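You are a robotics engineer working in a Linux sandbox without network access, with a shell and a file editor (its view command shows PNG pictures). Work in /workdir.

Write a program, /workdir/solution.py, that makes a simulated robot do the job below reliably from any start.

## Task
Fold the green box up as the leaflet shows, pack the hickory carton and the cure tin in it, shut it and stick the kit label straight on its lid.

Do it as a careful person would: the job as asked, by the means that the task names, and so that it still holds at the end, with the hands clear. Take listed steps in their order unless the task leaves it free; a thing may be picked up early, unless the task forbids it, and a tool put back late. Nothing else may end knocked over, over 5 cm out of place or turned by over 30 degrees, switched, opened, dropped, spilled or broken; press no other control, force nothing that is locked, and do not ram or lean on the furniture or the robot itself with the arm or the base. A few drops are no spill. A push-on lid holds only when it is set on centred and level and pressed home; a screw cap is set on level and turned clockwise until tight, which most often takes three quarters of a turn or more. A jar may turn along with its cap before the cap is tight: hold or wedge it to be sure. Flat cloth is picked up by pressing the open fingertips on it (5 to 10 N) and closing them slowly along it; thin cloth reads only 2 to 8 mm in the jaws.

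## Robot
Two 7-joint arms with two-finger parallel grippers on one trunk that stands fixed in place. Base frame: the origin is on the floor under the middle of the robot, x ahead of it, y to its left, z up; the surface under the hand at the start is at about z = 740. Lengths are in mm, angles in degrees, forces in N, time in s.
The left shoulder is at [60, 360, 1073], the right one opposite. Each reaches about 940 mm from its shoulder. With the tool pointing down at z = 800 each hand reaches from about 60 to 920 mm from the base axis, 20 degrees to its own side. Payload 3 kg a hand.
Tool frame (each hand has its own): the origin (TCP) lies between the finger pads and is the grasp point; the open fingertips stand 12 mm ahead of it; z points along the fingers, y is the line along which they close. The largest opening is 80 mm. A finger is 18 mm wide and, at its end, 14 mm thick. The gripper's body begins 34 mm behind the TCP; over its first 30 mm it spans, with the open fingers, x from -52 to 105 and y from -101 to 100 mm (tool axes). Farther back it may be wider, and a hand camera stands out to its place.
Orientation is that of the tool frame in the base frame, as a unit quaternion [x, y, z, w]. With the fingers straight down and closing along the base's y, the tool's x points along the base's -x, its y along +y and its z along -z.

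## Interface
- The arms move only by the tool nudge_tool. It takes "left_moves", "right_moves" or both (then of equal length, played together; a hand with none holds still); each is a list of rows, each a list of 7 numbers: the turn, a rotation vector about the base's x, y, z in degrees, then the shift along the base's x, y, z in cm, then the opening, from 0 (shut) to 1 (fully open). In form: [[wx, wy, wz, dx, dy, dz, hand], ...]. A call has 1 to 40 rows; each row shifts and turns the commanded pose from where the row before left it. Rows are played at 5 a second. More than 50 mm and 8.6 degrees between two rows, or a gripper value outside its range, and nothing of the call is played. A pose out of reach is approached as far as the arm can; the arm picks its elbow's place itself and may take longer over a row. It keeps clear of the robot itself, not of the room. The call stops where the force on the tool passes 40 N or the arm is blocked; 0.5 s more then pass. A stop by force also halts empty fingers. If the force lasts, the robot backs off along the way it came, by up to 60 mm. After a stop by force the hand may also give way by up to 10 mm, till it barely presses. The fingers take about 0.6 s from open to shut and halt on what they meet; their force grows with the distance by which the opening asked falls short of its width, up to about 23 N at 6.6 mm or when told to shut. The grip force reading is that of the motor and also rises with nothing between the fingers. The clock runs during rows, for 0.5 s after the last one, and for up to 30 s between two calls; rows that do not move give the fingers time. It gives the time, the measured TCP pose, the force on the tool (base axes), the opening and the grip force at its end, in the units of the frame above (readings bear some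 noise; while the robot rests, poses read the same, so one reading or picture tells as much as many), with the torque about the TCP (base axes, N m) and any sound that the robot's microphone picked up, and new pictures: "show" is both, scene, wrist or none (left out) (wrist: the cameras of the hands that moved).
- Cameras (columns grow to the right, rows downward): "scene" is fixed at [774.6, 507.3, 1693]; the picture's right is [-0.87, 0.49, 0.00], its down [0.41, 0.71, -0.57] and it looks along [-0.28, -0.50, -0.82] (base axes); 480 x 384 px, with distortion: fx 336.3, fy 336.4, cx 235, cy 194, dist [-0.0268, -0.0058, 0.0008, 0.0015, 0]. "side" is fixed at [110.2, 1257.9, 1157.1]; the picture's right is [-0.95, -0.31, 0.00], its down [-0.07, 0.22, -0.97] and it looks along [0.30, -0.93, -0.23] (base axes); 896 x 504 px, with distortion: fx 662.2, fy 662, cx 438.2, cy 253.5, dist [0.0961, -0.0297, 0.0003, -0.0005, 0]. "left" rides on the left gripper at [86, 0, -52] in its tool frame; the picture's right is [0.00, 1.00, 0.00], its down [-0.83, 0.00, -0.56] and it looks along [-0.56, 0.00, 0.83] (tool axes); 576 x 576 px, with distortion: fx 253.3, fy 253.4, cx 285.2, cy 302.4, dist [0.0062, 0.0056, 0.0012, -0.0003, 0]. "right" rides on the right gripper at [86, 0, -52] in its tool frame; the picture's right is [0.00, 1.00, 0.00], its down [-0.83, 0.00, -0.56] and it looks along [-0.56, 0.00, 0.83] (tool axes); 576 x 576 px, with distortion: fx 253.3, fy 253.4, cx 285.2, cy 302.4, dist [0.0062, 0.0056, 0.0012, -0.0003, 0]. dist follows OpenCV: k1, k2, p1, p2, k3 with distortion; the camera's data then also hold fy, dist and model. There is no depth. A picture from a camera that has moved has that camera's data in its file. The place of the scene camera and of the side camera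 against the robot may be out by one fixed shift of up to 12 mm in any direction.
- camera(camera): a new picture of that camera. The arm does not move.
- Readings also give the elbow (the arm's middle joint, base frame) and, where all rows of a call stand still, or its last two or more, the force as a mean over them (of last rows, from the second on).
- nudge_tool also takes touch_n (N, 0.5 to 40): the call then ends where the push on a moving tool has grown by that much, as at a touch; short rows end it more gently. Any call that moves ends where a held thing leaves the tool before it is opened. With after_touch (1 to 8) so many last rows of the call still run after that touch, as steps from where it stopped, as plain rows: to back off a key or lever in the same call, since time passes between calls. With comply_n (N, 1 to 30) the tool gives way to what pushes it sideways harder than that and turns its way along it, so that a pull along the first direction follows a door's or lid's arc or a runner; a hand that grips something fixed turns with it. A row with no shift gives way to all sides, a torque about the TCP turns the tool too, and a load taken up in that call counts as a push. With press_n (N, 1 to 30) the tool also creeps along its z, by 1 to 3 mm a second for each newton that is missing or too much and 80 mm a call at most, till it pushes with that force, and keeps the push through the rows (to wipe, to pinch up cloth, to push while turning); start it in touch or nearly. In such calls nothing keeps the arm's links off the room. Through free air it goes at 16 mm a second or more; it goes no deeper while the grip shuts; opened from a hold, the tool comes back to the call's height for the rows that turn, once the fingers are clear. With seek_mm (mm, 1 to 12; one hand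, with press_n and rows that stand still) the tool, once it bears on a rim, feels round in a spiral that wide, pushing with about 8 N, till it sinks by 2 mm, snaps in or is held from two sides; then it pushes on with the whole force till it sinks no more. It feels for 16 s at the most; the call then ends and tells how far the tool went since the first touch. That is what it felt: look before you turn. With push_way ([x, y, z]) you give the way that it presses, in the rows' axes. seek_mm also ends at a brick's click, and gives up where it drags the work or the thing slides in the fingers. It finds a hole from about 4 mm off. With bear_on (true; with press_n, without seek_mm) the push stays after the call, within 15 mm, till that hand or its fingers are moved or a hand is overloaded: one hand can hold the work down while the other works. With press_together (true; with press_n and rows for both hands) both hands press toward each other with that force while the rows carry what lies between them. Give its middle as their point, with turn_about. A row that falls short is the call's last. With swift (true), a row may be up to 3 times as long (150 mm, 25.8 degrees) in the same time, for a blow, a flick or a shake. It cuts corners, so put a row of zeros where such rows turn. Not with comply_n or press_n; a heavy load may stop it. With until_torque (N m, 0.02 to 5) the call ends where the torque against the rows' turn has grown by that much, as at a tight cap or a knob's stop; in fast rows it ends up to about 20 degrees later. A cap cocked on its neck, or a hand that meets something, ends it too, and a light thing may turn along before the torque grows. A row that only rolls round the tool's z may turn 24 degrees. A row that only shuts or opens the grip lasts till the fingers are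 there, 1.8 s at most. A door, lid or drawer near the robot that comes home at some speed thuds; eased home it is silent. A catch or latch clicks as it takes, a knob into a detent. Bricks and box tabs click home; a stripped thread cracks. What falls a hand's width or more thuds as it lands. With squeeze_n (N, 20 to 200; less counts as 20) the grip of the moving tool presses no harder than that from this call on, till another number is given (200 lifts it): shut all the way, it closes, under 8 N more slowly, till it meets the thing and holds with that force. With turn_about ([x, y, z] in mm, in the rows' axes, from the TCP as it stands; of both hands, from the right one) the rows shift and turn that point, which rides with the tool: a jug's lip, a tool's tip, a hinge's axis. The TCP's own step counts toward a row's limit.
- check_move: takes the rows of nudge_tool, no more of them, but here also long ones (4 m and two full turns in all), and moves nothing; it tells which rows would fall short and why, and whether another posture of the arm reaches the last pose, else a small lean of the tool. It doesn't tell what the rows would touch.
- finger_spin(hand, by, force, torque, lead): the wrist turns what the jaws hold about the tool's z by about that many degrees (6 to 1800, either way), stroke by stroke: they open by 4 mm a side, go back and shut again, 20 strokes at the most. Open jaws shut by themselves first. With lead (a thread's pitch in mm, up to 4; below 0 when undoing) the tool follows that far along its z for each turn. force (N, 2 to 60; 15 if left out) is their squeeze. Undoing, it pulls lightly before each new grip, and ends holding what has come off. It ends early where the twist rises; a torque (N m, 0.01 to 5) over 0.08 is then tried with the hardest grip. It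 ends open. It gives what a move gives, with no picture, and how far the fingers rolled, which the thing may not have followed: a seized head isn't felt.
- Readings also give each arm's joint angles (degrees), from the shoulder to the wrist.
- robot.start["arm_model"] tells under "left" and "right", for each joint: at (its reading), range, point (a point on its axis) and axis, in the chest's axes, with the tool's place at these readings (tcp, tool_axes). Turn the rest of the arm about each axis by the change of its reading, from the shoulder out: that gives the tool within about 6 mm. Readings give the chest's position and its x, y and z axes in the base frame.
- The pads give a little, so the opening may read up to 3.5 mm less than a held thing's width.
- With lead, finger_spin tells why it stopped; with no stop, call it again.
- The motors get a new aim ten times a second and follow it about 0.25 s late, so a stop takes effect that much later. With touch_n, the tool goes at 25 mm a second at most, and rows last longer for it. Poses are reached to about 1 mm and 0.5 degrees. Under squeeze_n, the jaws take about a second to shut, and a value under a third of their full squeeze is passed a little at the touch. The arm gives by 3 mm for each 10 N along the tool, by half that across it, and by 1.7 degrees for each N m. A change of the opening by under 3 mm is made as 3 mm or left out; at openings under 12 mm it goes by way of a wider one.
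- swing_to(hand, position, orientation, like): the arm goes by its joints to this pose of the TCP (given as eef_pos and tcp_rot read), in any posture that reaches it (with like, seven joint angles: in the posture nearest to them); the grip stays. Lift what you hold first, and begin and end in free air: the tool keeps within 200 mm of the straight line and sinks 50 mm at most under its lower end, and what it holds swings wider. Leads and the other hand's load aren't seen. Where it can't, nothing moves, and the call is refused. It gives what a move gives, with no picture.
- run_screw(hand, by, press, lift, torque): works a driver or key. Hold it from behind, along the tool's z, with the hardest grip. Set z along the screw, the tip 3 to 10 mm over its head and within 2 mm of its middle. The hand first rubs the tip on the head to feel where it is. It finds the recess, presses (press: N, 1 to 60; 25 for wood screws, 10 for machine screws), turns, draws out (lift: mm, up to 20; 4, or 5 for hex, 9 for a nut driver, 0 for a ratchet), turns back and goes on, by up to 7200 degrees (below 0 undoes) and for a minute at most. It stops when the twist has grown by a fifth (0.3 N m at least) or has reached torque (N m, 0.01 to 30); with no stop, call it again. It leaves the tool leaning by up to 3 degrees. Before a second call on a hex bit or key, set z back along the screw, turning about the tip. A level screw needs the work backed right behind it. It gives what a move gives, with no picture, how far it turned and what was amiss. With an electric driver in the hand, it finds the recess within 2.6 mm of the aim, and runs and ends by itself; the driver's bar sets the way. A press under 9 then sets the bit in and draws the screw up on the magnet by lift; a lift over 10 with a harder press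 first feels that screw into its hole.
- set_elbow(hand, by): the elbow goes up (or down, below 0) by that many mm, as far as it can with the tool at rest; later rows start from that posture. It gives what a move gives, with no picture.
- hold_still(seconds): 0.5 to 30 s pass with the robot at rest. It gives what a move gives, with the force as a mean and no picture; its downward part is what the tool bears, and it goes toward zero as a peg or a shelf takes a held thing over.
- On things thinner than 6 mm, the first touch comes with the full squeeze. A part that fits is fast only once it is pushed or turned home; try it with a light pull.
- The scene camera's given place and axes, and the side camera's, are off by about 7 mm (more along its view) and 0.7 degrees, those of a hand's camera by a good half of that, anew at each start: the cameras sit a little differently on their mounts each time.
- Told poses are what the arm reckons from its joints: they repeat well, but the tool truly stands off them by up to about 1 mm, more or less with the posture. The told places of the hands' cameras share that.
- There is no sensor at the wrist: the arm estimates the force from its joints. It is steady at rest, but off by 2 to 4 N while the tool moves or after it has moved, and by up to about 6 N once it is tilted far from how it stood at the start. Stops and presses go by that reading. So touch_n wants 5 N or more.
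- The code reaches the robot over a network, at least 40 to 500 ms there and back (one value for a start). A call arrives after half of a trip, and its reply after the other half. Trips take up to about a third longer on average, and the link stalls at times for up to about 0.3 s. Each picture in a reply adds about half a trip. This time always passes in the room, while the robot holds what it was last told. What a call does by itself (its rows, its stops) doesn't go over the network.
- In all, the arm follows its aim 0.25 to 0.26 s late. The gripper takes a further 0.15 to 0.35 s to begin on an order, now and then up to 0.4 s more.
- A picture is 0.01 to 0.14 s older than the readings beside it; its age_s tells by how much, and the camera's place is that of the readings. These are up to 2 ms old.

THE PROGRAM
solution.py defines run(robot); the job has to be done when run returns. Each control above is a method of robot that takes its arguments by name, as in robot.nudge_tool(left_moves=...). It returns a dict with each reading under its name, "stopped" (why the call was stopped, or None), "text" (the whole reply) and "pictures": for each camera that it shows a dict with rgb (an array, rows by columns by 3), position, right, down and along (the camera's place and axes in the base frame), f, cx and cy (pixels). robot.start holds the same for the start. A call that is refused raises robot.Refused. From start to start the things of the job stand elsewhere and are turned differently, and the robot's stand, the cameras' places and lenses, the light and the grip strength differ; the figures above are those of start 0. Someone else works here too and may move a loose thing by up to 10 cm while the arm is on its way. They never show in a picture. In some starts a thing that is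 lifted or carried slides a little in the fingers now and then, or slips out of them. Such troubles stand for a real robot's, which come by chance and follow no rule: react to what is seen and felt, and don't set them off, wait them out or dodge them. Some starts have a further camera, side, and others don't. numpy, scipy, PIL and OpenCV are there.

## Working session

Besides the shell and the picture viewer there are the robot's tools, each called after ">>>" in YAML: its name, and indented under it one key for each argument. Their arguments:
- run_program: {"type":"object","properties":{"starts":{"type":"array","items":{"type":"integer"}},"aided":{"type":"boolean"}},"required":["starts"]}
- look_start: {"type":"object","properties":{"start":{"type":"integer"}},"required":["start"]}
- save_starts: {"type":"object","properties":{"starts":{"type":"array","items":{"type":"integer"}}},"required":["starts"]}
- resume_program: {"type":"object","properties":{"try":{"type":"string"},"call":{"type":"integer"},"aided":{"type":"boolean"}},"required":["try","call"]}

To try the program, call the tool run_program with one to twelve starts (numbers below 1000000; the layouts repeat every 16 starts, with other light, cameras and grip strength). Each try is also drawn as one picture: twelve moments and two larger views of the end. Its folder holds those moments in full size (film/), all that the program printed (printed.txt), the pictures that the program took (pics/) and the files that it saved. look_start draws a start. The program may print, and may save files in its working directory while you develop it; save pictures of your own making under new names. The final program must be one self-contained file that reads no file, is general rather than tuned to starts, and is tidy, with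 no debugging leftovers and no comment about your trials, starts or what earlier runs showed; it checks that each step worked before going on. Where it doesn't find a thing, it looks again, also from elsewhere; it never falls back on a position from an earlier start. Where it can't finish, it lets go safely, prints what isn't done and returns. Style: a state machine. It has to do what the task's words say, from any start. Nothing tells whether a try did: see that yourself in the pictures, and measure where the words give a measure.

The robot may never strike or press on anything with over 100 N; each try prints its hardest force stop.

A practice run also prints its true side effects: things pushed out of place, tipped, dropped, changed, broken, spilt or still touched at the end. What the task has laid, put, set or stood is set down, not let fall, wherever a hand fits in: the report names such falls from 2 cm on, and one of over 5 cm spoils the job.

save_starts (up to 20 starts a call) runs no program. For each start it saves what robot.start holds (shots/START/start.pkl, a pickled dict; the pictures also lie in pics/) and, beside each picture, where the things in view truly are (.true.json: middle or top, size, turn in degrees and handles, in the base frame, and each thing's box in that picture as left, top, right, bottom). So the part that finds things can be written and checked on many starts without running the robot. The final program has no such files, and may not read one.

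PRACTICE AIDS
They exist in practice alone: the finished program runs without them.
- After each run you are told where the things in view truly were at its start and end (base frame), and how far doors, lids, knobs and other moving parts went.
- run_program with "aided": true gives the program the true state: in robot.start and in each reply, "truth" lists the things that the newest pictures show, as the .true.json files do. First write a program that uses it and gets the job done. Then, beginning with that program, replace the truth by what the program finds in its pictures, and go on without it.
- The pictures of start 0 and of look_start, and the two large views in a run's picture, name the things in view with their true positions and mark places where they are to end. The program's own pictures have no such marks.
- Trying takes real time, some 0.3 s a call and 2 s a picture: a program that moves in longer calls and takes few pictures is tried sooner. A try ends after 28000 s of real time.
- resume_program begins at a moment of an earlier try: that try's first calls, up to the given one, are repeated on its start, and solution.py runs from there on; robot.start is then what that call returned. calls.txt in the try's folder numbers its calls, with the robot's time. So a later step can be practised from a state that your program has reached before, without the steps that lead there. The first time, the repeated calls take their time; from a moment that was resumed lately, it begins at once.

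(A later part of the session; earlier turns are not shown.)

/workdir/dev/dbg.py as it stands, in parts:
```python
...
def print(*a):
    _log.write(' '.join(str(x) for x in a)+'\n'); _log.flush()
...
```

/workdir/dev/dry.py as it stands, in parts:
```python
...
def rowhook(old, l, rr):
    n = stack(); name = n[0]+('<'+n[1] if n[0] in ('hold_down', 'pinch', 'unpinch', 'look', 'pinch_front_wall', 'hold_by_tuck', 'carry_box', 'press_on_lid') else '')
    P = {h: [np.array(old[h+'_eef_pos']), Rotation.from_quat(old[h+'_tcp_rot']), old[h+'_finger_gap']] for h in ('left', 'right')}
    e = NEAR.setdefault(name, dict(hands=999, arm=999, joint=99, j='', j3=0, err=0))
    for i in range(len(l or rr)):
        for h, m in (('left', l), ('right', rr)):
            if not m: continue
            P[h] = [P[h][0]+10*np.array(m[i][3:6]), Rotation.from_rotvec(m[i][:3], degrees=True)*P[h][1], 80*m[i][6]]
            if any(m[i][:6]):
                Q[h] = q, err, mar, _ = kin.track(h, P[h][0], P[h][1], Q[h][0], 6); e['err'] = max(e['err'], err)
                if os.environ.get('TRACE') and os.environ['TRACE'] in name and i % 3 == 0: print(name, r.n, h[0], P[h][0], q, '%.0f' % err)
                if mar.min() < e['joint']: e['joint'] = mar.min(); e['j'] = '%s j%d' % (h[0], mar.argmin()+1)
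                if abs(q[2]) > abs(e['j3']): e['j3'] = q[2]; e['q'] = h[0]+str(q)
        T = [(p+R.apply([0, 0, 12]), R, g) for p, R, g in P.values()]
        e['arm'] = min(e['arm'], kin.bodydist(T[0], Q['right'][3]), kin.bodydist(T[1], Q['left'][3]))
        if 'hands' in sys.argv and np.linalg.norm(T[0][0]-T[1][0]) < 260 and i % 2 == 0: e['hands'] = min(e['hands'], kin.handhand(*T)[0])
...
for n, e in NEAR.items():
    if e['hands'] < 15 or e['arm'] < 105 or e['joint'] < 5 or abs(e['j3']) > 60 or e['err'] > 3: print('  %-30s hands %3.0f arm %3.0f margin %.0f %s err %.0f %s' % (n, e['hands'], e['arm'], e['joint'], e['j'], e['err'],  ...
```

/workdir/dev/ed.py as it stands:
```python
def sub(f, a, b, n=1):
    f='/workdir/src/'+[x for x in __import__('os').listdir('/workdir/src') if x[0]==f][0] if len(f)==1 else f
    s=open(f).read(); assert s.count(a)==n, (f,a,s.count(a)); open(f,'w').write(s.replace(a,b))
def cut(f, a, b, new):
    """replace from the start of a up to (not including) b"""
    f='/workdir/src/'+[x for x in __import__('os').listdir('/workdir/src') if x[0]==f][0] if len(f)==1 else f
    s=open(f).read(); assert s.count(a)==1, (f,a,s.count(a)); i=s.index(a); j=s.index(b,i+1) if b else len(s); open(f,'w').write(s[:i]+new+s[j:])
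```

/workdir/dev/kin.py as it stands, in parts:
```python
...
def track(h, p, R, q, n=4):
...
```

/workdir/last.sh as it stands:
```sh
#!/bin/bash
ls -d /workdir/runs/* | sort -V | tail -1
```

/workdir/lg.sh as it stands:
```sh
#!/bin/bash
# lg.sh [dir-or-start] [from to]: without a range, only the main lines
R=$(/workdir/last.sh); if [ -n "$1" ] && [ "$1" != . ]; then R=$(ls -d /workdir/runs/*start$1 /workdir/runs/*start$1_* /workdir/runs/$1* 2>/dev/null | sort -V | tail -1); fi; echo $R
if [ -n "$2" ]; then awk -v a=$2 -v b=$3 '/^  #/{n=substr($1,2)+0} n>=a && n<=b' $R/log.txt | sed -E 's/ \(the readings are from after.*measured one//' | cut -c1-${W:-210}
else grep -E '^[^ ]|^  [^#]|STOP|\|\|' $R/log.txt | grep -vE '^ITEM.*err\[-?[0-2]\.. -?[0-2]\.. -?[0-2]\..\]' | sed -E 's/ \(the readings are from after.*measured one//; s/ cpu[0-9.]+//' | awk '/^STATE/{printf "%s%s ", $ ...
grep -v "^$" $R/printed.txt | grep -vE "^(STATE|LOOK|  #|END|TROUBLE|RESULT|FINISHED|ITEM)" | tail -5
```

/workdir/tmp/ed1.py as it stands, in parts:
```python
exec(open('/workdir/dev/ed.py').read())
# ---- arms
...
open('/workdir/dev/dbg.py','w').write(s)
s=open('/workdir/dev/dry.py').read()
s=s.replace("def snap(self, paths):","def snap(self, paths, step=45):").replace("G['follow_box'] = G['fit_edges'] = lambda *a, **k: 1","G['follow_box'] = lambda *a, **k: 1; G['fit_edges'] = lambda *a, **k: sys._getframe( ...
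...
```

```bash
cd /workdir; python3 dev/dry.py 5 hands; python3 dev/dry.py 2 hands; W=260 ./lg.sh 130 71 100
```

```text
layout 5 calls 323 rows 2561 swings 13 time 674
  place_blank                    hands 999 arm 359 margin 2 l j4 err 1 
  fold_front_wall                hands   9 arm 115 margin 0 r j7 err 23 r[-24 1 74 138 -2 42 44]
  unpinch<leave_front_wall       hands 123 arm 134 margin 2 l j4 err 1 
  fold_back_ear                  hands  32 arm 102 margin 26 l j4 err 1 
  fold_front_ear                 hands  12 arm  88 margin 8 l j4 err 1 
  raise_side_flap                hands  20 arm  79 margin 16 l j4 err 1 
  curl_side_flap                 hands  50 arm  98 margin 21 l j4 err 1 
  seat_side_wall                 hands   2 arm  68 margin 23 l j4 err 1 
  leave_side_wall                hands  22 arm  85 margin 19 l j4 err 1 
  shut_lid                       hands  27 arm  69 margin 24 r j7 err 1 
  lay_label                      hands  34 arm  75 margin 19 l j4 err 1 
  press_on_lid<lay_label         hands  21 arm  75 margin 44 r j4 err 1 
layout 2 calls 323 rows 2512 swings 14 time 664
  pick                           hands 999 arm 270 margin 0 l j4 err 4 
  fold_front_wall                hands   9 arm 115 margin 0 r j7 err 21 
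  unpinch<leave_front_wall       hands 123 arm 133 margin 0 l j4 err 32 
  fold_back_wall                 hands 999 arm 195 margin 2 l j4 err 1 
  look<raise_back                hands 999 arm 301 margin 21 r j4 err 0 r[-27 -9 63 153 38 29 -86]
  fold_back_ear                  hands  32 arm 102 margin 22 l j4 err 1 
  fold_front_ear                 hands  12 arm  87 margin 3 l j4 err 1 
  raise_side_flap                hands  20 arm  78 margin 11 l j4 err 1 
  curl_side_flap                 hands  50 arm  98 margin 16 l j4 err 1 
  roll                           hands  47 arm 134 margin 26 l j4 err 1 l[-49 7 64 128 -6 55 -71]
  seat_side_wall                 hands   2 arm  68 margin 18 l j4 err 1 
  leave_side_wall                hands  22 arm  85 margin 14 l j4 err 1 
  pinch_front_wall<fold_tuck     hands 999 arm 320 margin 5 l j4 err 1 
  look<fold_tuck                 hands 999 arm 277 margin 0 l j4 err 0 
  shut_lid                       hands  27 arm  68 margin 24 r j7 err 1 l[-18 -7 64 145 10 39 -32]
  lay_label                      hands  34 arm  75 margin 14 l j4 err 1 
  press_on_lid<lay_label         hands  22 arm  75 margin 39 r j4 err 1 
/workdir/runs/110_start130
  #71 swing_to (array([22, 10, 8, 142, 0, 50, -48]), array([26, -25, -1, 141, 22, 57, -76]))
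STATE raise_back #71 t=166
  #72 pinch_front_wall:1034 t=169 | r[60.0 -69.6 81.0] F[-0 0 -2] g55.6 J[-0 -30 -9 143 16 70 -104][36 16 16 143 11 15 -57] ## F=90 Lfe=-34 Rfe=-33 box[0 0] y0
  #73 pinch_front_wall:1036 t=171 | r[59.5 -65.7 42.6] F[0 2 -0] g55.6 J[-0 -30 -9 143 16 70 -104][37 23 15 141 9 10 -57] ## F=90 Lfe=-34 Rfe=-33 box[0 0] y0
  #74 pinch_front_wall:1037 t=172 | r[60.4 -66.4 41.5] F[-0 2 -1] g55.6 J[-0 -30 -9 143 16 70 -104][36 23 15 141 9 10 -57] ## F=90 Lfe=-34 Rfe=-33 box[0 0] y0
  #75 pinch:1011 t=174 | r[60.2 -67.2 41.7] F[0 1 -1] g2.9 J[-0 -30 -9 143 16 70 -104][36 23 15 141 9 10 -57] ## F=90 Lfe=-34 Rfe=-33 box[0 -1] y0
  #76 carry_box:1044 t=175 | r[60.9 -66.3 46.1] F[0 2 -2] g2.9 J[-0 -30 -9 143 16 70 -104][36 22 15 141 9 10 -57] ## F=89 Lfe=-34 Rfe=-33 box[1 -0] y0 tilt1
  #77 carry_box:1046 t=176 | r[59.4 -66.5 46.6] F[-0 0 -2] g2.9 J[-0 -30 -9 143 16 70 -104][44 23 11 140 10 9 -46] ## F=88 Lfe=-34 Rfe=-33 box[-1 0] y0 tilt1
  #78 carry_box:1047 t=178 | r[59.7 -66.5 41.6] F[-1 0 -1] g2.9 J[-0 -30 -9 143 16 70 -104][44 24 11 140 10 9 -45] ## F=90 Lfe=-34 Rfe=-33 box[-0 -1] y0
  #79 crease_back_wall:1121 t=180 | l[-60.1 214.5 108.8] F[-1 -0 -3] g79.6 ## F=90 Rfe=-33 box[-0 -1] y0
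  #80 hold_down:1004 t=182 | l[-60.2 215.9 14.2] F[1 1 -0] g79.6 ## F=90 Rfe=-33 box[1 -1] y0
  #81 hold_down:1005 t=184 | l[-60.6 215.6 5.4] F[-2 1 0] g79.6 TOUCH ## F=90 Rfe=-33 box[-0 -1] y0
  #82 hold_down:1007 t=185 | l[-60.6 215.7 5.0] F[-4 -6 20] g80.0 ## F=90 Rfe=-33 box[0 0] y0
  #83 crease_back_wall:1123 t=190 | r[61.2 52.3 166.3] F[4 -1 3] g2.9 J[10 38 6 116 27 24 -100][23 29 16 103 21 70 -59] || right hand out of reach, approached as far as the arm can: row 18 (row 18: the arm would meet the other arm; short by 8.0 mm and 3.0 degr
TROUBLE raise_back out of reach
raise_back: out of reach
  #84 let_go:1445 t=193 | r[490.9 51.7 289.1] F[-1 0 0] g26.8 ## B=23 box[417 119] y-90 tilt23
  #85 let_go:1445 t=198 | l[625.7 193.7 279.5] F[-1 0 -3] g79.6 ## F=76 B=23 Rfe=-33 box[416 119] y-90 tilt23
STATE raise_back #85 t=198
  #86 snap:1455 t=201 | l[-250.2 20.3 359.6] F[0 -1 -1] g79.6 | r[249.5 19.3 360.0] F[-2 -1 -1] g80.0 ## F=76 Lfe=-34 Rfe=-33 box[1 -4] y0 tilt23
LOOK #86 q=0.65 [411 119 -90] cpu0.3 err[-4.6 -0.2 0.4] F=96(76) LO=10(0) Lfe=-33 RO=9(0) Rfe=-33
  #87 pinch_front_wall:1034 t=205 | r[60.1 -66.8 82.2] F[-1 1 -1] g55.9 J[-1 -30 -9 143 16 71 -104][25 19 27 142 -8 14 -33] ## F=82 B=23 Lfe=-34 Rfe=-33 box[-7 36] y7 tilt14
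  #88 pinch_front_wall:1036 t=207 | r[60.1 -64.7 42.2] F[-1 -0 -2] g55.9 J[-1 -30 -9 143 16 71 -104][31 25 20 140 -12 9 -29] ## F=86 B=23 Lfe=-34 Rfe=-33 box[-8 43] y9 tilt8
  #89 pinch_front_wall:1037 t=208 | r[60.2 -66.3 41.1] F[-1 0 -1] g55.9 J[-1 -30 -9 143 16 71 -104][30 25 21 140 -13 9 -30] ## F=86 B=23 Lfe=-34 Rfe=-33 box[-8 43] y9 tilt8
  #90 pinch:1011 t=210 | r[60.2 -66.3 41.1] F[-1 0 -1] g0.0 J[-1 -30 -9 143 16 71 -104][30 25 21 140 -13 9 -30] ## F=86 B=23 Lfe=-34 Rfe=-33 box[-8 43] y9 tilt8
TROUBLE raise_back the right hand has 0.0 mm in its jaws
raise_back: the right hand has 0.0 mm in its jaws
  #91 let_go:1445 t=214 | r[345.4 49.4 291.0] F[-1 0 -1] g24.0 ## F=86 B=23 Lfe=-34 Rfe=-33 box[456 128] y-81 tilt17
  #92 swing_to (array([47, 10, 8, 136, 0, 50, -50]), array([54, -10, -1, 137, 8, 46, -42]))
STATE raise_back #92 t=216
  #93 snap:1455 t=218 | l[-249.4 20.4 359.8] F[-2 -0 -1] g79.6 | r[250.8 20.4 360.3] F[-1 0 1] g80.0 ## F=86 Lfe=-34 Rfe=-33 box[-9 36] y9 tilt17
LOOK #93 q=0.57 [453 128 -81] cpu0.2 err[-2.6 -0.0 0.0] F=98(86) B=5 LO=10(0) Lfe=-33 RO=10(0) Rfe=-33
  #94 swing_to (array([23, 10, 8, 142, 0, 50, -68]), array([26, -25, -1, 141, 21, 57, -76]))
  #95 pinch_front_wall:1034 t=223 | r[60.6 -64.6 82.0] F[-1 0 -1] g55.9 ## F=89 B=23 Lfe=-34 Rfe=-33 box[-3 16] y2
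  #96 pinch_front_wall:1036 t=226 | r[59.8 -65.0 42.5] F[-1 0 0] g55.9 J[-1 -30 -9 143 17 71 -105][36 27 13 133 8 14 -59] ## F=89 B=23 Lfe=-34 Rfe=-33 box[-3 16] y2
  #97 pinch_front_wall:1037 t=227 | r[60.0 -66.4 41.7] F[-2 1 -0] g55.9 J[-1 -30 -9 143 17 71 -105][36 27 13 133 8 14 -59] ## F=89 B=23 Lfe=-34 Rfe=-33 box[-3 16] y2
  #98 pinch:1011 t=229 | r[60.1 -66.3 41.7] F[-2 1 -0] g2.9 J[-1 -30 -9 143 17 71 -105][36 27 13 133 8 14 -59] ## F=90 B=23 Lfe=-33 Rfe=-33 box[-0 -0] y-0
  #99 carry_box:1044 t=230 | r[59.9 -66.1 46.2] F[-1 -0 -2] g2.9 J[-1 -30 -9 143 17 71 -105][37 26 13 133 8 15 -58] ## F=88 B=23 Lfe=-33 Rfe=-33 box[-0 -0] y-0 tilt2
  #100 carry_box:1046 t=231 | r[60.3 -66.8 46.0] F[-0 -0 -1] g2.9 J[-1 -30 -9 143 17 71 -105][44 23 11 140 10 10 -46] ## F=88 B=23 Lfe=-33 Rfe=-33 box[-0 -1] y0 tilt2
```

```bash
cd /workdir; grep -h -oE '(STOP: .{0,140}|out of reach.{0,220})' runs/1[01]*/log.txt runs/9*/log.txt runs/8*/log.txt | sed -E 's/[0-9]+(\.[0-9]+)?/N/g' | sed -E 's/##.*//' | sort | uniq -c | sort -rn | head -20; grep -n -iE 'other arm' runs/*/log.txt | sed -E 's/ the commanded pose.*//' | cut -c1-330
```

```text
     11 out of reach
      8 STOP: stopped in row N (right hand): the held thing left the tool; the commanded pose is now the measured one 
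      7 out of reach, approached as far as the arm can: row N (row N: the arm would meet the other arm; short by N mm and N degrees) 
      2 STOP: stopped in row N (right hand): the force on the tool passed its limit at N N (the readings are from after the stop); the commanded pose is 
      2 STOP: stopped in row N (left hand): the held thing left the tool; the commanded pose is now the measured one 
      2 STOP: stopped in row N (left hand): the force on the tool passed its limit at N N (the readings are from after the stop); the commanded pose is n
      1 out of reach, approached as far as the arm can: row N (row N: joint N, N at its end (N is at the shoulder); short by N mm and N degrees) 
      1 STOP: stopped in row N (right hand): the force on the tool passed its limit at N N (the readings are from after the stop); the commanded pose is
      1 STOP: stopped in row N (left hand): the held thing left the tool; the commanded pose is now the measured one J[N N -N N N N N][N N N N 
      1 STOP: stopped in row N (left hand): the held thing left the tool; the commanded pose is now the measured one J[N N -N N -N N N][N N N N
      1 STOP: stopped in row N (left hand): the arm was blocked (arm near the other arm); the commanded pose is now the measured one J[N N N N N N 
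      1 STOP: stopped in row N (left hand): the arm was blocked (arm near the other arm); the commanded pose is now the measured one J[-N N N N N N 
runs/008_start1/log.txt:23:[[0, 0, 0, 0.5, 0, 0, 0]] right hand would fall short: row 1 (row 1: the arm would meet the other arm; short by 4.0 mm and 0.0 degrees; no clear posture reaches the last pose from here; it does with the tool turned by [10.0, 11.0, 0.0] degrees about the base axes)
runs/008_start1/log.txt:25:[[0, 0, 0, 0, 0.5, 0, 0]] right hand would fall short: row 1 (row 1: the arm would meet the other arm; short by 4.0 mm and 0.0 degrees; no clear posture reaches the last pose from here; it does with the tool turned by [10.0, 11.0, 0.0] degrees about the base axes)
runs/008_start1/log.txt:28:[[0, 0, 0, 0, 0, 5, 0]] right hand would fall short: row 1 (row 1: the arm would meet the other arm; short by 20.0 mm and 0.0 degrees; no clear posture reaches the last pose from here; it does with the tool turned by [15.0, 1.0, 0.0] degrees about the base axes)
runs/012_start1/log.txt:32:#32 drag t=55 | r tip[290.2 -37.5 0.4] F[0.2 0.3 0.2] M[-86 55 -200] g0.0/0 STOP: stopped in row 2 (left hand): the arm was blocked (arm near the other arm);
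runs/034_start13/log.txt:53:#47 arc t=95 | l tip[40.5 -72.9 173.2] F[-0.3 1.2 0.9] M[106 66 -9] g0.0/16 || left hand out of reach, approached as far as the arm can: row 3 (row 3: the arm would meet the other arm; short by 20.0 mm and 0.0 degrees) ## F=65.9 box [-1.5 -10.7 2.0] yaw -61 tilt 0
runs/037_start13/log.txt:10:#9 floor up t=98 | r tip[59.9 -22.5 130.1] F[-4.8 2.1 -5.5] M[123 -235 40] g2.8/21 || right hand out of reach, approached as far as the arm can: row 1 (row 1: the arm would meet the other arm; short by 7.0 mm and 3.0 degrees) ## F=62.4 B=41.2 RFe=-0.9 LO=1.2 RO=1.0 box [2.2 16.9 46.0] yaw -62 tilt 42
runs/047_start13/log.txt:2:#1  t=316 | r[70.0 -60.8 107.2] F[0.6 0.4 0.4] g56.4 STOP: short || right hand out of reach, approached as far as the arm can: row 12 (row 12: the arm would meet the other arm; short by 3.0 mm and 3.0 degrees) ## F=87 B=86 lid=12 RFe=90 RBe=90 RO=90 RT=90 RI=90 box[0 0 2] y-90 t0
runs/050_start13/log.txt:12:#17 in t=437 | l[-70.4 -12.1 140.5] F[0.1 -0.4 0.4] g49.0 STOP: short || left hand out of reach, approached as far as the arm can: row 20 (row 20: the arm would meet the other arm; short by 30.0 mm and 4.0 degrees) ## F=90 B=90 lid=11 LFe=90 LBe=90 LO=90 LT=90 LI=89 box[0 0 1] y-96 t0
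runs/062_start13/log.txt:5:#5 over tuck t=572 | l[-13.7 102.8 278.3] F[1.5 1.2 1.2] g59.6 STOP: short || left hand out of reach, approached as far as the arm can: row 13 (row 13: the arm would meet the other arm; short by 16.0 mm and 0.0 degrees) ## F=89 B=91 lid=-23 tuck=53 LBe=90 RO=90 LT=89 RT=89 Lw=92 Rw=90 box[0 0 1] y-90 t
runs/063_start13/log.txt:8:#8 backstop t=583 | r[38.9 86.3 41.3] F[-1.1 -1.9 -1.2] g80.0 STOP: short || right hand out of reach, approached as far as the arm can: row 17 (row 17: the arm would meet the other arm; short by 11.0 mm and 0.0 degrees) ## F=89 B=91 lid=8 tuck=80 LBe=90 RO=90 LT=89 RT=89 LI=90 Lw=92 Rw=90 box[-1 0 1] y
runs/065_start13/log.txt:9:#9 backstop t=587 | r[20.0 83.6 40.5] F[-1.4 -1.4 -1.0] g80.0 STOP: short || right hand out of reach, approached as far as the arm can: row 18 (row 18: the arm would meet the other arm; short by 8.0 mm and 0.0 degrees) ## F=89 B=91 lid=30 tuck=83 LBe=90 RO=90 LT=89 RT=89 LI=90 Lw=92 Rw=90 box[0 5 1] y-
runs/080_start13/log.txt:25:  #46 fold_front_wall:1050 t=120 | r[29.4 -91.1 53.0] F[-2 -4 -0] g0.0 || right hand out of reach, approached as far as the arm can: row 11 (row 11: the arm would meet the other arm; short by 6.0 mm and 0.0 degrees) ## F=71 box[1 6] y1
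runs/080_start13/log.txt:28:  #47 let_go:1357 t=122 | r[461.2 87.6 52.7] F[-3 -1 0] g23.6 || right hand out of reach, approached as far as the arm can: row 4 (row 4: the arm would meet the other arm; short by 17.0 mm and 0.0 degrees) ## F=71 box[558 119] y-88
runs/081_start13/log.txt:37:  #64 crease_back_wall:1068 t=163 | r[62.3 41.0 165.9] F[3 -7 3] g3.4 || right hand out of reach, approached as far as the arm can: row 17 (row 17: the arm would meet the other arm; short by 8.0 mm and 2.0 degrees) ## F=53 B=62 lid=6 box[2 45] y0 tilt68
runs/081_start13/log.txt:51:  #74 crease_back_wall:1068 t=196 | r[60.7 41.9 165.7] F[-3 -6 2] g2.8 || right hand out of reach, approached as far as the arm can: row 17 (row 17: the arm would meet the other arm; short by 7.0 mm and 2.0 degrees) ## F=48 B=62 lid=10 box[2 47] y0 tilt71
runs/082_start13/log.txt:9:  #71  t=215 | r[59.9 53.6 264.4] F[-2 -2 -1] g56.0 || right hand out of reach, approached as far as the arm can: row 11 (row 11: the arm would meet the other arm; short by 14.0 mm and 5.0 degrees)
runs/083_start13/log.txt:227:  #191 raise_side_flap:1150 t=527 | r[103.9 -5.2 129.5] F[-1 -1 1] g79.6 J[-74 -81 102 151 103 84 -136][12 29 32 120 1 21 39] || right hand out of reach, approached as far as the arm can: row 9 (row 9: the arm would meet the other arm; short by 9.0 mm and 1.0 degrees) ## F=90 LO=8 Lfe=81 Lbe=73 RO=18
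runs/083_start13/log.txt:244:  #204 raise_side_flap:1150 t=564 | r[102.2 -4.4 129.5] F[-1 -2 -0] g79.6 J[-95 -31 118 151 80 37 -138][40 25 6 118 29 25 19] || right hand out of reach, approached as far as the arm can: row 9 (row 9: the arm would meet the other arm; short by 8.0 mm and 1.0 degrees) ## F=90 LO=8 Lfe=81 Lbe=73 RO=18
runs/083_start2/log.txt:68:  #49 let_go:1383 t=130 | r[269.0 65.6 110.3] F[-0 0 1] g24.0 J[-114 -49 136 116 45 78 -10][14 15 47 142 -22 30 81] || right hand out of reach, approached as far as the arm can: row 9 (row 9: the arm would meet the other arm; short by 5.0 mm and 0.0 degrees) ## F=17 box[410 116] y-89
runs/100_start13/log.txt:157:  #262 hold_by_tuck:1236 t=702 | r[40.0 32.8 289.9] F[-1 -0 1] g64.0 J[-95 -37 122 149 143 20 -102][32 30 22 83 -15 67 -34] || right hand out of reach, approached as far as the arm can: row 10 (row 10: the arm would meet the other arm; short by 23.0 mm and 0.0 degrees) ## F=90 B=91 lid=2 LT=86 LI=94 
runs/102_start13/log.txt:27:  #280 unpinch:1002 t=756 | r[15.8 49.2 222.9] F[-2 2 3] g44.8 J[-113 -23 154 148 55 -0 -11][-20 30 69 124 -96 52 20] || right hand out of reach, approached as far as the arm can: row 4 (row 4: the arm would meet the other arm; short by 18.0 mm and 0.0 degrees) ## F=90 B=91 lid=-17 tk=53 LT=87 LI=93 L
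runs/103_start13/log.txt:44:  #271 unpinch:1002 t=727 | r[45.4 54.9 241.7] F[-2 2 3] g44.6 J[-12 15 28 157 22 7 -96][47 25 4 103 -51 38 -3] || right hand out of reach, approached as far as the arm can: row 5 (row 5: the arm would meet the other arm; short by 13.0 mm and 0.0 degrees) ## F=90 B=91 lid=-25 tk=52 LT=86 LI=93 Rw=92 b
runs/105_start13/log.txt:24:  #323 lay_label:1364 t=866 | r[29.9 -126.5 203.3] F[-2 -1 1] g20.4 J[7 42 27 98 -5 66 -146][47 0 3 138 -0 42 -39] || right hand out of reach, approached as far as the arm can: row 10 (row 10: the arm would meet the other arm; short by 17.0 mm and 0.0 degrees) ## F=89 B=91 lid=91 tk=88 LT=86 Lw=92 Rw=
runs/107_start117/log.txt:137:  #112 fold_back_ear:1140 t=312 | r[39.5 65.1 82.5] F[1 1 1] g69.4 STOP: stopped in row 25 (left hand): the arm was blocked (arm near the other arm);
runs/107_start117/log.txt:138:TROUBLE fold_ears stopped in row 25 (left hand): the arm was blocked (arm near the other arm);
runs/107_start117/log.txt:139:fold_ears: stopped in row 25 (left hand): the arm was blocked (arm near the other arm);
runs/110_start130/log.txt:107:  #83 crease_back_wall:1123 t=190 | r[61.2 52.3 166.3] F[4 -1 3] g2.9 J[10 38 6 116 27 24 -100][23 29 16 103 21 70 -59] || right hand out of reach, approached as far as the arm can: row 18 (row 18: the arm would meet the other arm; short by 8.0 mm and 3.0 degrees) ## F=51 B=69 lid=4 Rfe=-33 box[1 48
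runs/110_start130/log.txt:138:  #106 crease_back_wall:1123 t=244 | r[59.4 52.5 167.7] F[0 -3 2] g2.9 J[10 38 6 116 27 24 -99][24 29 16 103 21 70 -59] || right hand out of reach, approached as far as the arm can: row 18 (row 18: the arm would meet the other arm; short by 7.0 mm and 2.0 degrees) ## F=49 B=70 lid=4 Rfe=-33 box[-1 4
runs/110_start133/log.txt:164:  #135 fold_back_ear:1159 t=320 | r[40.7 68.3 82.9] F[2 0 0] g69.6 STOP: stopped in row 25 (left hand): the arm was blocked (arm near the other arm);
runs/110_start133/log.txt:165:TROUBLE fold_ears stopped in row 25 (left hand): the arm was blocked (arm near the other arm);
runs/110_start133/log.txt:166:fold_ears: stopped in row 25 (left hand): the arm was blocked (arm near the other arm);
runs/110_start140/log.txt:143:  #117 crease_back_wall:1123 t=267 | r[60.7 56.0 166.6] F[-0 -5 4] g2.8 J[12 52 1 89 22 38 -95][15 48 24 73 9 84 -55] || right hand out of reach, approached as far as the arm can: row 18 (row 18: the arm would meet the other arm; short by 4.0 mm and 1.0 degrees) ## F=51 B=69 lid=5 Rfe=-23 box[1 51] grep: runs/9*/log.txt: No such file or directory
grep: runs/8*/log.txt: No such file or directory
```

```bash
cd /workdir; sed -n '160,166p' runs/110_start133/log.txt | cut -c1-520; sed -n '135,137p' runs/107_start117/log.txt | cut -c1-520; grep -n STATE runs/110_start133/log.txt | head -20
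```

```text
  #131 carry_box:1046 t=307 | l[-69.0 -66.7 45.9] F[2 -2 -1] g2.9 J[2 12 12 154 56 17 -131][5 -12 15 128 26 59 -83] ## F=89 B=51 lid=8 Lfe=80 Lbe=72 Rfe=-23 box[-2 1] y0 tilt2
  #132 carry_box:1047 t=308 | l[-67.3 -66.9 42.5] F[1 -2 1] g2.9 J[2 13 12 154 57 16 -131][5 -12 15 128 26 59 -83] ## F=90 B=51 lid=8 Lfe=80 Lbe=72 Rfe=-23 box[0 0] y0
  #133 fold_ears:1636 t=310 | l[-66.9 -66.1 42.0] F[1 -3 8] g2.9 J[2 13 12 154 56 16 -131][5 -12 15 128 26 59 -83] ## F=90 B=51 lid=8 Lfe=80 Lbe=72 Rfe=-23 box[0 0] y0
  #134 fold_back_ear:1158 t=313 | r[154.7 70.8 18.6] F[3 1 -2] g69.6 J[2 13 12 154 56 16 -131][14 45 24 110 52 16 -110] ## F=90 Lfe=80 Lbe=72 Rfe=-23 box[0 1] y0
  #135 fold_back_ear:1159 t=320 | r[40.7 68.3 82.9] F[2 0 0] g69.6 STOP: stopped in row 25 (left hand): the arm was blocked (arm near the other arm); the commanded pose is now the measured one J[2 13 12 154 57 16 -132][35 44 15 106 31 -2 12] ## F=90 B=56 lid=8 Lfe=80 Lbe=72 Rbe=140 box[-1 1] y0
TROUBLE fold_ears stopped in row 25 (left hand): the arm was blocked (arm near the other arm); the commanded pose is now the measured one
fold_ears: stopped in row 25 (left hand): the arm was blocked (arm near the other arm); the commanded pose is now the measured one
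  #110 fold_ears:1593 t=301 | l[-59.9 -66.6 41.9] F[1 -2 6] g2.9 J[-4 13 20 157 32 10 -106][7 5 10 108 20 62 -82] ## F=90 B=54 lid=9 Lfe=83 Lbe=73 Rfe=-25 box[-0 -1] y0
  #111 fold_back_ear:1139 t=304 | r[155.1 68.7 20.5] F[1 1 0] g69.4 J[-4 13 19 157 31 9 -106][15 44 24 110 54 17 -110] ## F=90 Lfe=83 Lbe=73 Rfe=-25 box[-0 -1] y0
  #112 fold_back_ear:1140 t=312 | r[39.5 65.1 82.5] F[1 1 1] g69.4 STOP: stopped in row 25 (left hand): the arm was blocked (arm near the other arm); the commanded pose is now the measured one J[-5 13 20 157 31 9 -106][31 44 18 107 19 -3 21] ## F=90 B=56 lid=9 Lfe=83 Lbe=73 Rbe=139 box[-1 0] y0
1:STATE survey #0 t=0
8:STATE clear_table #4 t=18
23:STATE clear_table #15 t=39
38:STATE clear_table #26 t=64
39:STATE place_blank #26 t=64
47:STATE place_blank #32 t=85
51:STATE raise_front #34 t=90
77:STATE raise_front #57 t=138
103:STATE raise_front #81 t=184
107:STATE raise_back #83 t=192
132:STATE raise_back #107 t=247
135:STATE fold_ears #108 t=252
151:STATE fold_ears #123 t=290
169:STATE fold_ears #137 t=328
181:STATE fold_ears #147 t=357
184:STATE raise_sides #148 t=361
200:STATE raise_sides #163 t=394
218:STATE raise_sides #179 t=430
221:STATE roll_right #180 t=434
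245:STATE roll_right #203 t=486
```

```bash
cd /workdir; python3 - <<'E'
exec(open('/workdir/dev/ed.py').read())
sub('/workdir/dev/dry.py', "j3=0, err=0))", "j3=0, err=0, j6=99, fast=0))")
sub('/workdir/dev/dry.py', "                Q[h] = q, err, mar, _ = kin.track(h, P[h][0], P[h][1], Q[h][0], 6); e['err'] = max(e['err'], err)\n",
"""                q0 = Q[h][0]; Q[h] = q, err, mar, _ = kin.track(h, P[h][0], P[h][1], Q[h][0], 6); e['err'] = max(e['err'], err)
                if q[5] < e['j6']: e['j6'] = q[5]; e['j6h'] = h[0]
                e['fast'] = max(e['fast'], np.abs(q-q0).max())
""")
sub('/workdir/dev/dry.py', "or e['err'] > 3: print('  %-30s hands %3.0f arm %3.0f margin %.0f %s err %.0f %s' % (n, e['hands'], e['arm'], e['joint'], e['j'], e['err'], ", "or e['err'] > 3 or e['j6'] < 9: print('  %-30s hands %3.0f arm %3.0f margin %.0f %s err %.0f j6 %.0f%s fast %.0f %s' % (n, e['hands'], e['arm'], e['joint'], e['j'], e['err'], e['j6'], e.get('j6h'), e['fast'], ")
E
python3 dev/dry.py 5; python3 dev/dry.py 12; TRACE=fold_back_ear python3 dev/dry.py 5 | grep '^fold_back'
```

```text
layout 5 calls 323 rows 2561 swings 13 time 674
  ease_in                        hands 999 arm 285 margin 16 l j4 err 0 j6 4r fast 1 
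  place_blank                    hands 999 arm 359 margin 2 l j4 err 1 j6 -5l fast 15 
  fold_front_wall                hands 999 arm 115 margin 0 r j7 err 23 j6 24r fast 20 r[-24 1 74 138 -2 42 44]
  carry_box<bring_box            hands 999 arm 158 margin 16 l j4 err 0 j6 4r fast 4 
  unpinch<leave_front_wall       hands 999 arm 134 margin 2 l j4 err 1 j6 9l fast 8 
  fold_back_wall                 hands 999 arm 189 margin 8 l j4 err 1 j6 8r fast 9 
  hold_down<fold_back_wall       hands 999 arm 311 margin 28 r j4 err 0 j6 4r fast 7 
  pinch_front_wall<fold_ears     hands 999 arm 357 margin 10 l j4 err 1 j6 4r fast 8 
  fold_back_ear                  hands 999 arm 102 margin 26 l j4 err 1 j6 -1r fast 9 
  fold_front_ear                 hands 999 arm  88 margin 8 l j4 err 1 j6 7l fast 18 
  pinch_front_wall<raise_sides   hands 999 arm 361 margin 11 l j4 err 0 j6 7l fast 9 
  raise_side_flap                hands 999 arm  79 margin 16 l j4 err 1 j6 8l fast 12 
  curl_side_flap                 hands 999 arm  98 margin 21 l j4 err 1 j6 12r fast 7 
  seat_side_wall                 hands 999 arm  68 margin 23 l j4 err 1 j6 12l fast 8 
  leave_side_wall                hands 999 arm  85 margin 19 l j4 err 1 j6 15l fast 5 
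  pinch_front_wall<fold_tuck     hands 999 arm 325 margin 9 l j4 err 0 j6 8l fast 10 
  shut_lid                       hands 999 arm  69 margin 24 r j7 err 1 j6 28l fast 13 
  lay_label                      hands 999 arm  75 margin 19 l j4 err 1 j6 30l fast 18 
  press_on_lid<lay_label         hands 999 arm  75 margin 44 r j4 err 1 j6 27r fast 9 
layout 12 calls 324 rows 2572 swings 12 time 676
  ease_in                        hands 999 arm 280 margin 19 l j4 err 0 j6 9l fast 1 
  place_blank                    hands 999 arm 283 margin 14 r j7 err 1 j6 8l fast 10 l[-40 -4 62 150 6 32 17]
  fold_front_wall                hands 999 arm 115 margin 28 l j4 err 1 j6 8r fast 15 
  fold_back_ear                  hands 999 arm 102 margin 30 l j4 err 1 j6 1r fast 9 
  fold_front_ear                 hands 999 arm  89 margin 10 l j4 err 1 j6 9r fast 16 
  pinch_front_wall<raise_sides   hands 999 arm 363 margin 14 l j4 err 0 j6 9l fast 9 
  raise_side_flap                hands 999 arm  79 margin 19 l j4 err 1 j6 10l fast 11 
  curl_side_flap                 hands 999 arm  98 margin 25 l j4 err 1 j6 14r fast 7 
  seat_side_wall                 hands 999 arm  68 margin 27 l j4 err 1 j6 14l fast 7 
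  leave_side_wall                hands 999 arm  85 margin 22 l j4 err 1 j6 16l fast 5 
  fold_wing                      hands 999 arm 179 margin 39 r j2 err 1 j6 13r fast 15 r[-19 58 61 111 82 23 -163]
  shut_lid                       hands 999 arm  72 margin 27 r j7 err 1 j6 11l fast 12 
  lay_label                      hands 999 arm  75 margin 31 r j4 err 1 j6 21r fast 19 
  press_on_lid<lay_label         hands 999 arm  75 margin 43 l j4 err 1 j6 26l fast 8 
fold_back_ear 89 l [491 367 1082] [-24 -19 14 137 28 69 -113] 0
fold_back_ear 89 l [528 347 995] [-22 -5 15 137 36 58 -120] 0
fold_back_ear 89 l [565 327 909] [-21 11 16 132 44 49 -128] 0
fold_back_ear 89 l [565 327 826] [-20 23 17 131 47 41 -135] 0
fold_back_ear 89 l [565 282 779] [-17 30 20 129 51 33 -137] 0
fold_back_ear 90 l [555 281 784] [-18 29 20 131 53 33 -136] 0
fold_back_ear 90 l [531 277 797] [-17 24 20 136 56 33 -129] 0
fold_back_ear 90 l [523 266 806] [-15 22 20 138 58 34 -114] 0
fold_back_ear 90 l [518 251 813] [-14 20 21 140 66 30 -105] 0
fold_back_ear 90 l [517 236 819] [-12 18 23 141 75 26 -96] 0
fold_back_ear 90 l [522 220 826] [-10 18 25 141 84 21 -87] 0
fold_back_ear 90 l [530 205 831] [-8 19 27 139 92 17 -78] 0
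fold_back_ear 90 l [542 178 834] [-6 21 28 135 95 13 -73] 0
fold_back_ear 90 l [559 156 826] [-4 25 28 131 94 10 -72] 0
fold_back_ear 91 l [550 166 831] [-5 23 28 133 94 12 -72] 0
fold_back_ear 91 l [532 202 832] [-8 19 27 138 94 16 -76] 0
fold_back_ear 91 l [520 222 842] [-10 15 26 142 84 22 -81] 1
fold_back_ear 91 l [509 240 888] [-12 4 24 148 76 27 -72] 0
fold_back_ear 105 r [526 -118 1086] [13 -8 9 129 27 54 -83] 0
fold_back_ear 105 r [542 -68 1010] [16 3 11 129 37 42 -90] 0
fold_back_ear 105 r [559 -18 934] [17 16 14 124 49 33 -100] 0
fold_back_ear 105 r [565 -2 854] [16 28 17 119 58 26 -111] 0
fold_back_ear 105 r [565 21 789] [17 39 19 113 61 20 -116] 0
fold_back_ear 106 r [555 44 784] [20 40 20 112 62 19 -113] 0
fold_back_ear 106 r [531 48 797] [21 37 20 116 65 18 -106] 0
fold_back_ear 106 r [523 59 806] [24 35 19 116 67 18 -90] 0
fold_back_ear 106 r [518 74 813] [26 35 19 116 73 13 -80] 0
fold_back_ear 106 r [517 89 819] [29 36 19 114 78 8 -68] 0
fold_back_ear 106 r [522 105 826] [33 37 18 112 80 3 -55] 1
fold_back_ear 106 r [530 120 831] [38 38 14 109 79 -0 -36] 0
fold_back_ear 106 r [542 147 834] [46 40 7 105 71 1 -21] 1
fold_back_ear 106 r [559 169 826] [50 44 2 99 66 4 -14] 0
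fold_back_ear 107 r [550 159 831] [49 42 4 102 68 3 -16] 1
fold_back_ear 107 r [532 123 832] [40 38 14 108 77 -1 -32] 0
fold_back_ear 107 r [520 103 842] [34 34 18 114 78 2 -47] 1
fold_back_ear 107 r [509 85 888] [35 25 15 121 73 5 -40] 1
```

```bash
cd /workdir; W=300 ./lg.sh 128 44 53;  W=300 ./lg.sh 130 27 32; grep -n -B3 'passed its limit' runs/107_start124/log.txt | cut -c1-300; sed -n '52,54p' runs/110_start128/calls.txt | cut -c1-700
```

```text
/workdir/runs/110_start128
  #44 fold_front_wall:1097 t=112 | l[-70.1 66.3 109.2] F[-1 2 0] g79.9 | r[29.7 -90.8 108.4] F[-2 -1 1] g0.0 ##  box[-0 -1] y-0
  #45 prise_front_wall:1061 t=113 | r[11.5 -45.3 8.9] F[-4 -0 2] g0.0 ##  box[-0 -1] y-0
  #46 prise_front_wall:1062 t=114 | r[12.6 -44.1 3.8] F[-3 -0 2] g0.0 ##  box[-0 -1] y-0
  #47 prise_front_wall:1063 t=116 | r[13.0 -45.0 3.0] F[-2 -0 5] g0.0 ##  box[-0 -1] y-0
  #48 prise_front_wall:1065 t=118 | r[1.9 -153.5 11.3] F[-2 0 0] g0.0 ##  box[-0 -1] y-0
  #49 hold_down:1004 t=119 | l[-40.7 31.6 14.5] F[-1 1 0] g79.9 ##  box[-0 -1] y-0
  #50 hold_down:1005 t=120 | l[-40.6 31.7 8.9] F[-1 1 1] g79.9 TOUCH ##  box[-0 -1] y-0
  #51 hold_down:1007 t=122 | l[-40.5 31.7 8.5] F[-5 -6 26] g79.9 ##  box[-0 -1] y-0
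  #52 prise_front_wall:1069 t=124 | r[2.7 -153.3 0.7] F[-2 -1 0] g9.0 STOP: stopped in row 4 (right hand): the force on the tool passed its limit at 40 N ##  box[-0 -1] y-0
TROUBLE raise_front stopped in row 4 (right hand): the force on the tool passed its limit at 40 N
raise_front: stopped in row 4 (right hand): the force on the tool passed its limit at 40 N
  #53 let_go:1445 t=128 | l[516.7 154.9 289.1] F[0 0 -1] g79.9 ##  box[451 116] y-91
/workdir/runs/110_start130
  #27 snap:1455 t=67 | l[-250.8 20.2 359.6] F[-1 0 -1] g80.0 | r[250.2 19.7 360.3] F[-0 1 -1] g80.0 ##  box[-36 -22] y-36
LOOK #27 q=0.99 [398 124 -126] cpu0.4 err[-0.4 -0.1 -0.4]
  #28 place_blank:1591 t=70 | l[610.4 160.2 149.8] F[0 -2 -2] g0.0 | r[426.6 -89.4 149.7] F[-0 1 0] g0.0 ##  box[398 124] y-126
  #29 place_blank:1594 t=72 | l[611.2 161.1 13.3] F[1 -1 -4] g0.0 | r[427.5 -90.5 13.8] F[2 0 -2] g0.0 J[1 38 18 117 -23 28 35][20 25 12 143 -21 14 52] ##  box[398 124] y-126
  #30 place_blank:1595 t=74 | l[600.4 155.4 1.9] F[3 2 -2] g0.0 | r[428.6 -79.1 0.9] F[0 -0 0] g0.0 J[2 39 17 118 -24 27 37][22 28 11 141 -22 13 53] ##  box[398 124] y-126
  #31 place_blank:1596 t=77 | l[577.3 213.0 1.7] F[-0 1 -2] g0.0 | r[481.6 -62.7 0.7] F[-1 -0 -0] g5.7 STOP: stopped in row 9 (right hand): the force on the tool passed its limit at 40 N ##  box[397 120] y-111
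TROUBLE place_blank stopped in row 9 (right hand): the force on the tool passed its limit at 40 N
place_blank: stopped in row 9 (right hand): the force on the tool passed its limit at 40 N
  #32 let_go:1445 t=82 | l[578.1 212.4 290.6] F[1 -1 -3] g24.0 ##  box[397 119] y-111
52-  #36 swing_to (array([-9, 10, 28, 119, 20, 59, -80]), array([2, 5, 16, 109, 20, 61, -81]))
53-  #37 place_blank:1551 t=106 | l[420.3 184.9 14.2] F[-1 -1 0] g0.0 | r[767.9 -52.0 16.5] F[-1 -0 -0] g0.0 J[-98 -30 137 147 65 22 -20][28 66 -7 60 7 54 81] ##  box[592 68] y-9
54-  #38 place_blank:1552 t=109 | l[426.0 178.4 0.9] F[-1 0 -1] g0.0 | r[761.8 -46.0 0.1] F[-1 -5 2] g0.0 J[-100 -33 139 145 68 23 -22][28 67 -7 59 7 54 82] ##  box[592 68] y-9
55:  #39 place_blank:1553 t=118 | l[640.0 305.2 1.6] F[0 -1 -0] g0.0 | r[473.5 -64.1 0.4] F[-2 -2 -2] g3.2 STOP: stopped in row 39 (right hand): the force on the tool passed its limit at 40 N (the readings are from after the stop); the commanded pose is now the measured one J[-129 -52 135 113 59 41 
56:TROUBLE place_blank stopped in row 39 (right hand): the force on the tool passed its limit at 40 N (the readings are from after the stop); the commanded pose is now the measured one
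57:place_blank: stopped in row 39 (right hand): the force on the tool passed its limit at 40 N (the readings are from after the stop); the commanded pose is now the measured one
52 123.7 s nudge_tool
53 128.2 s nudge_tool
54 129.4 s swing_to
```

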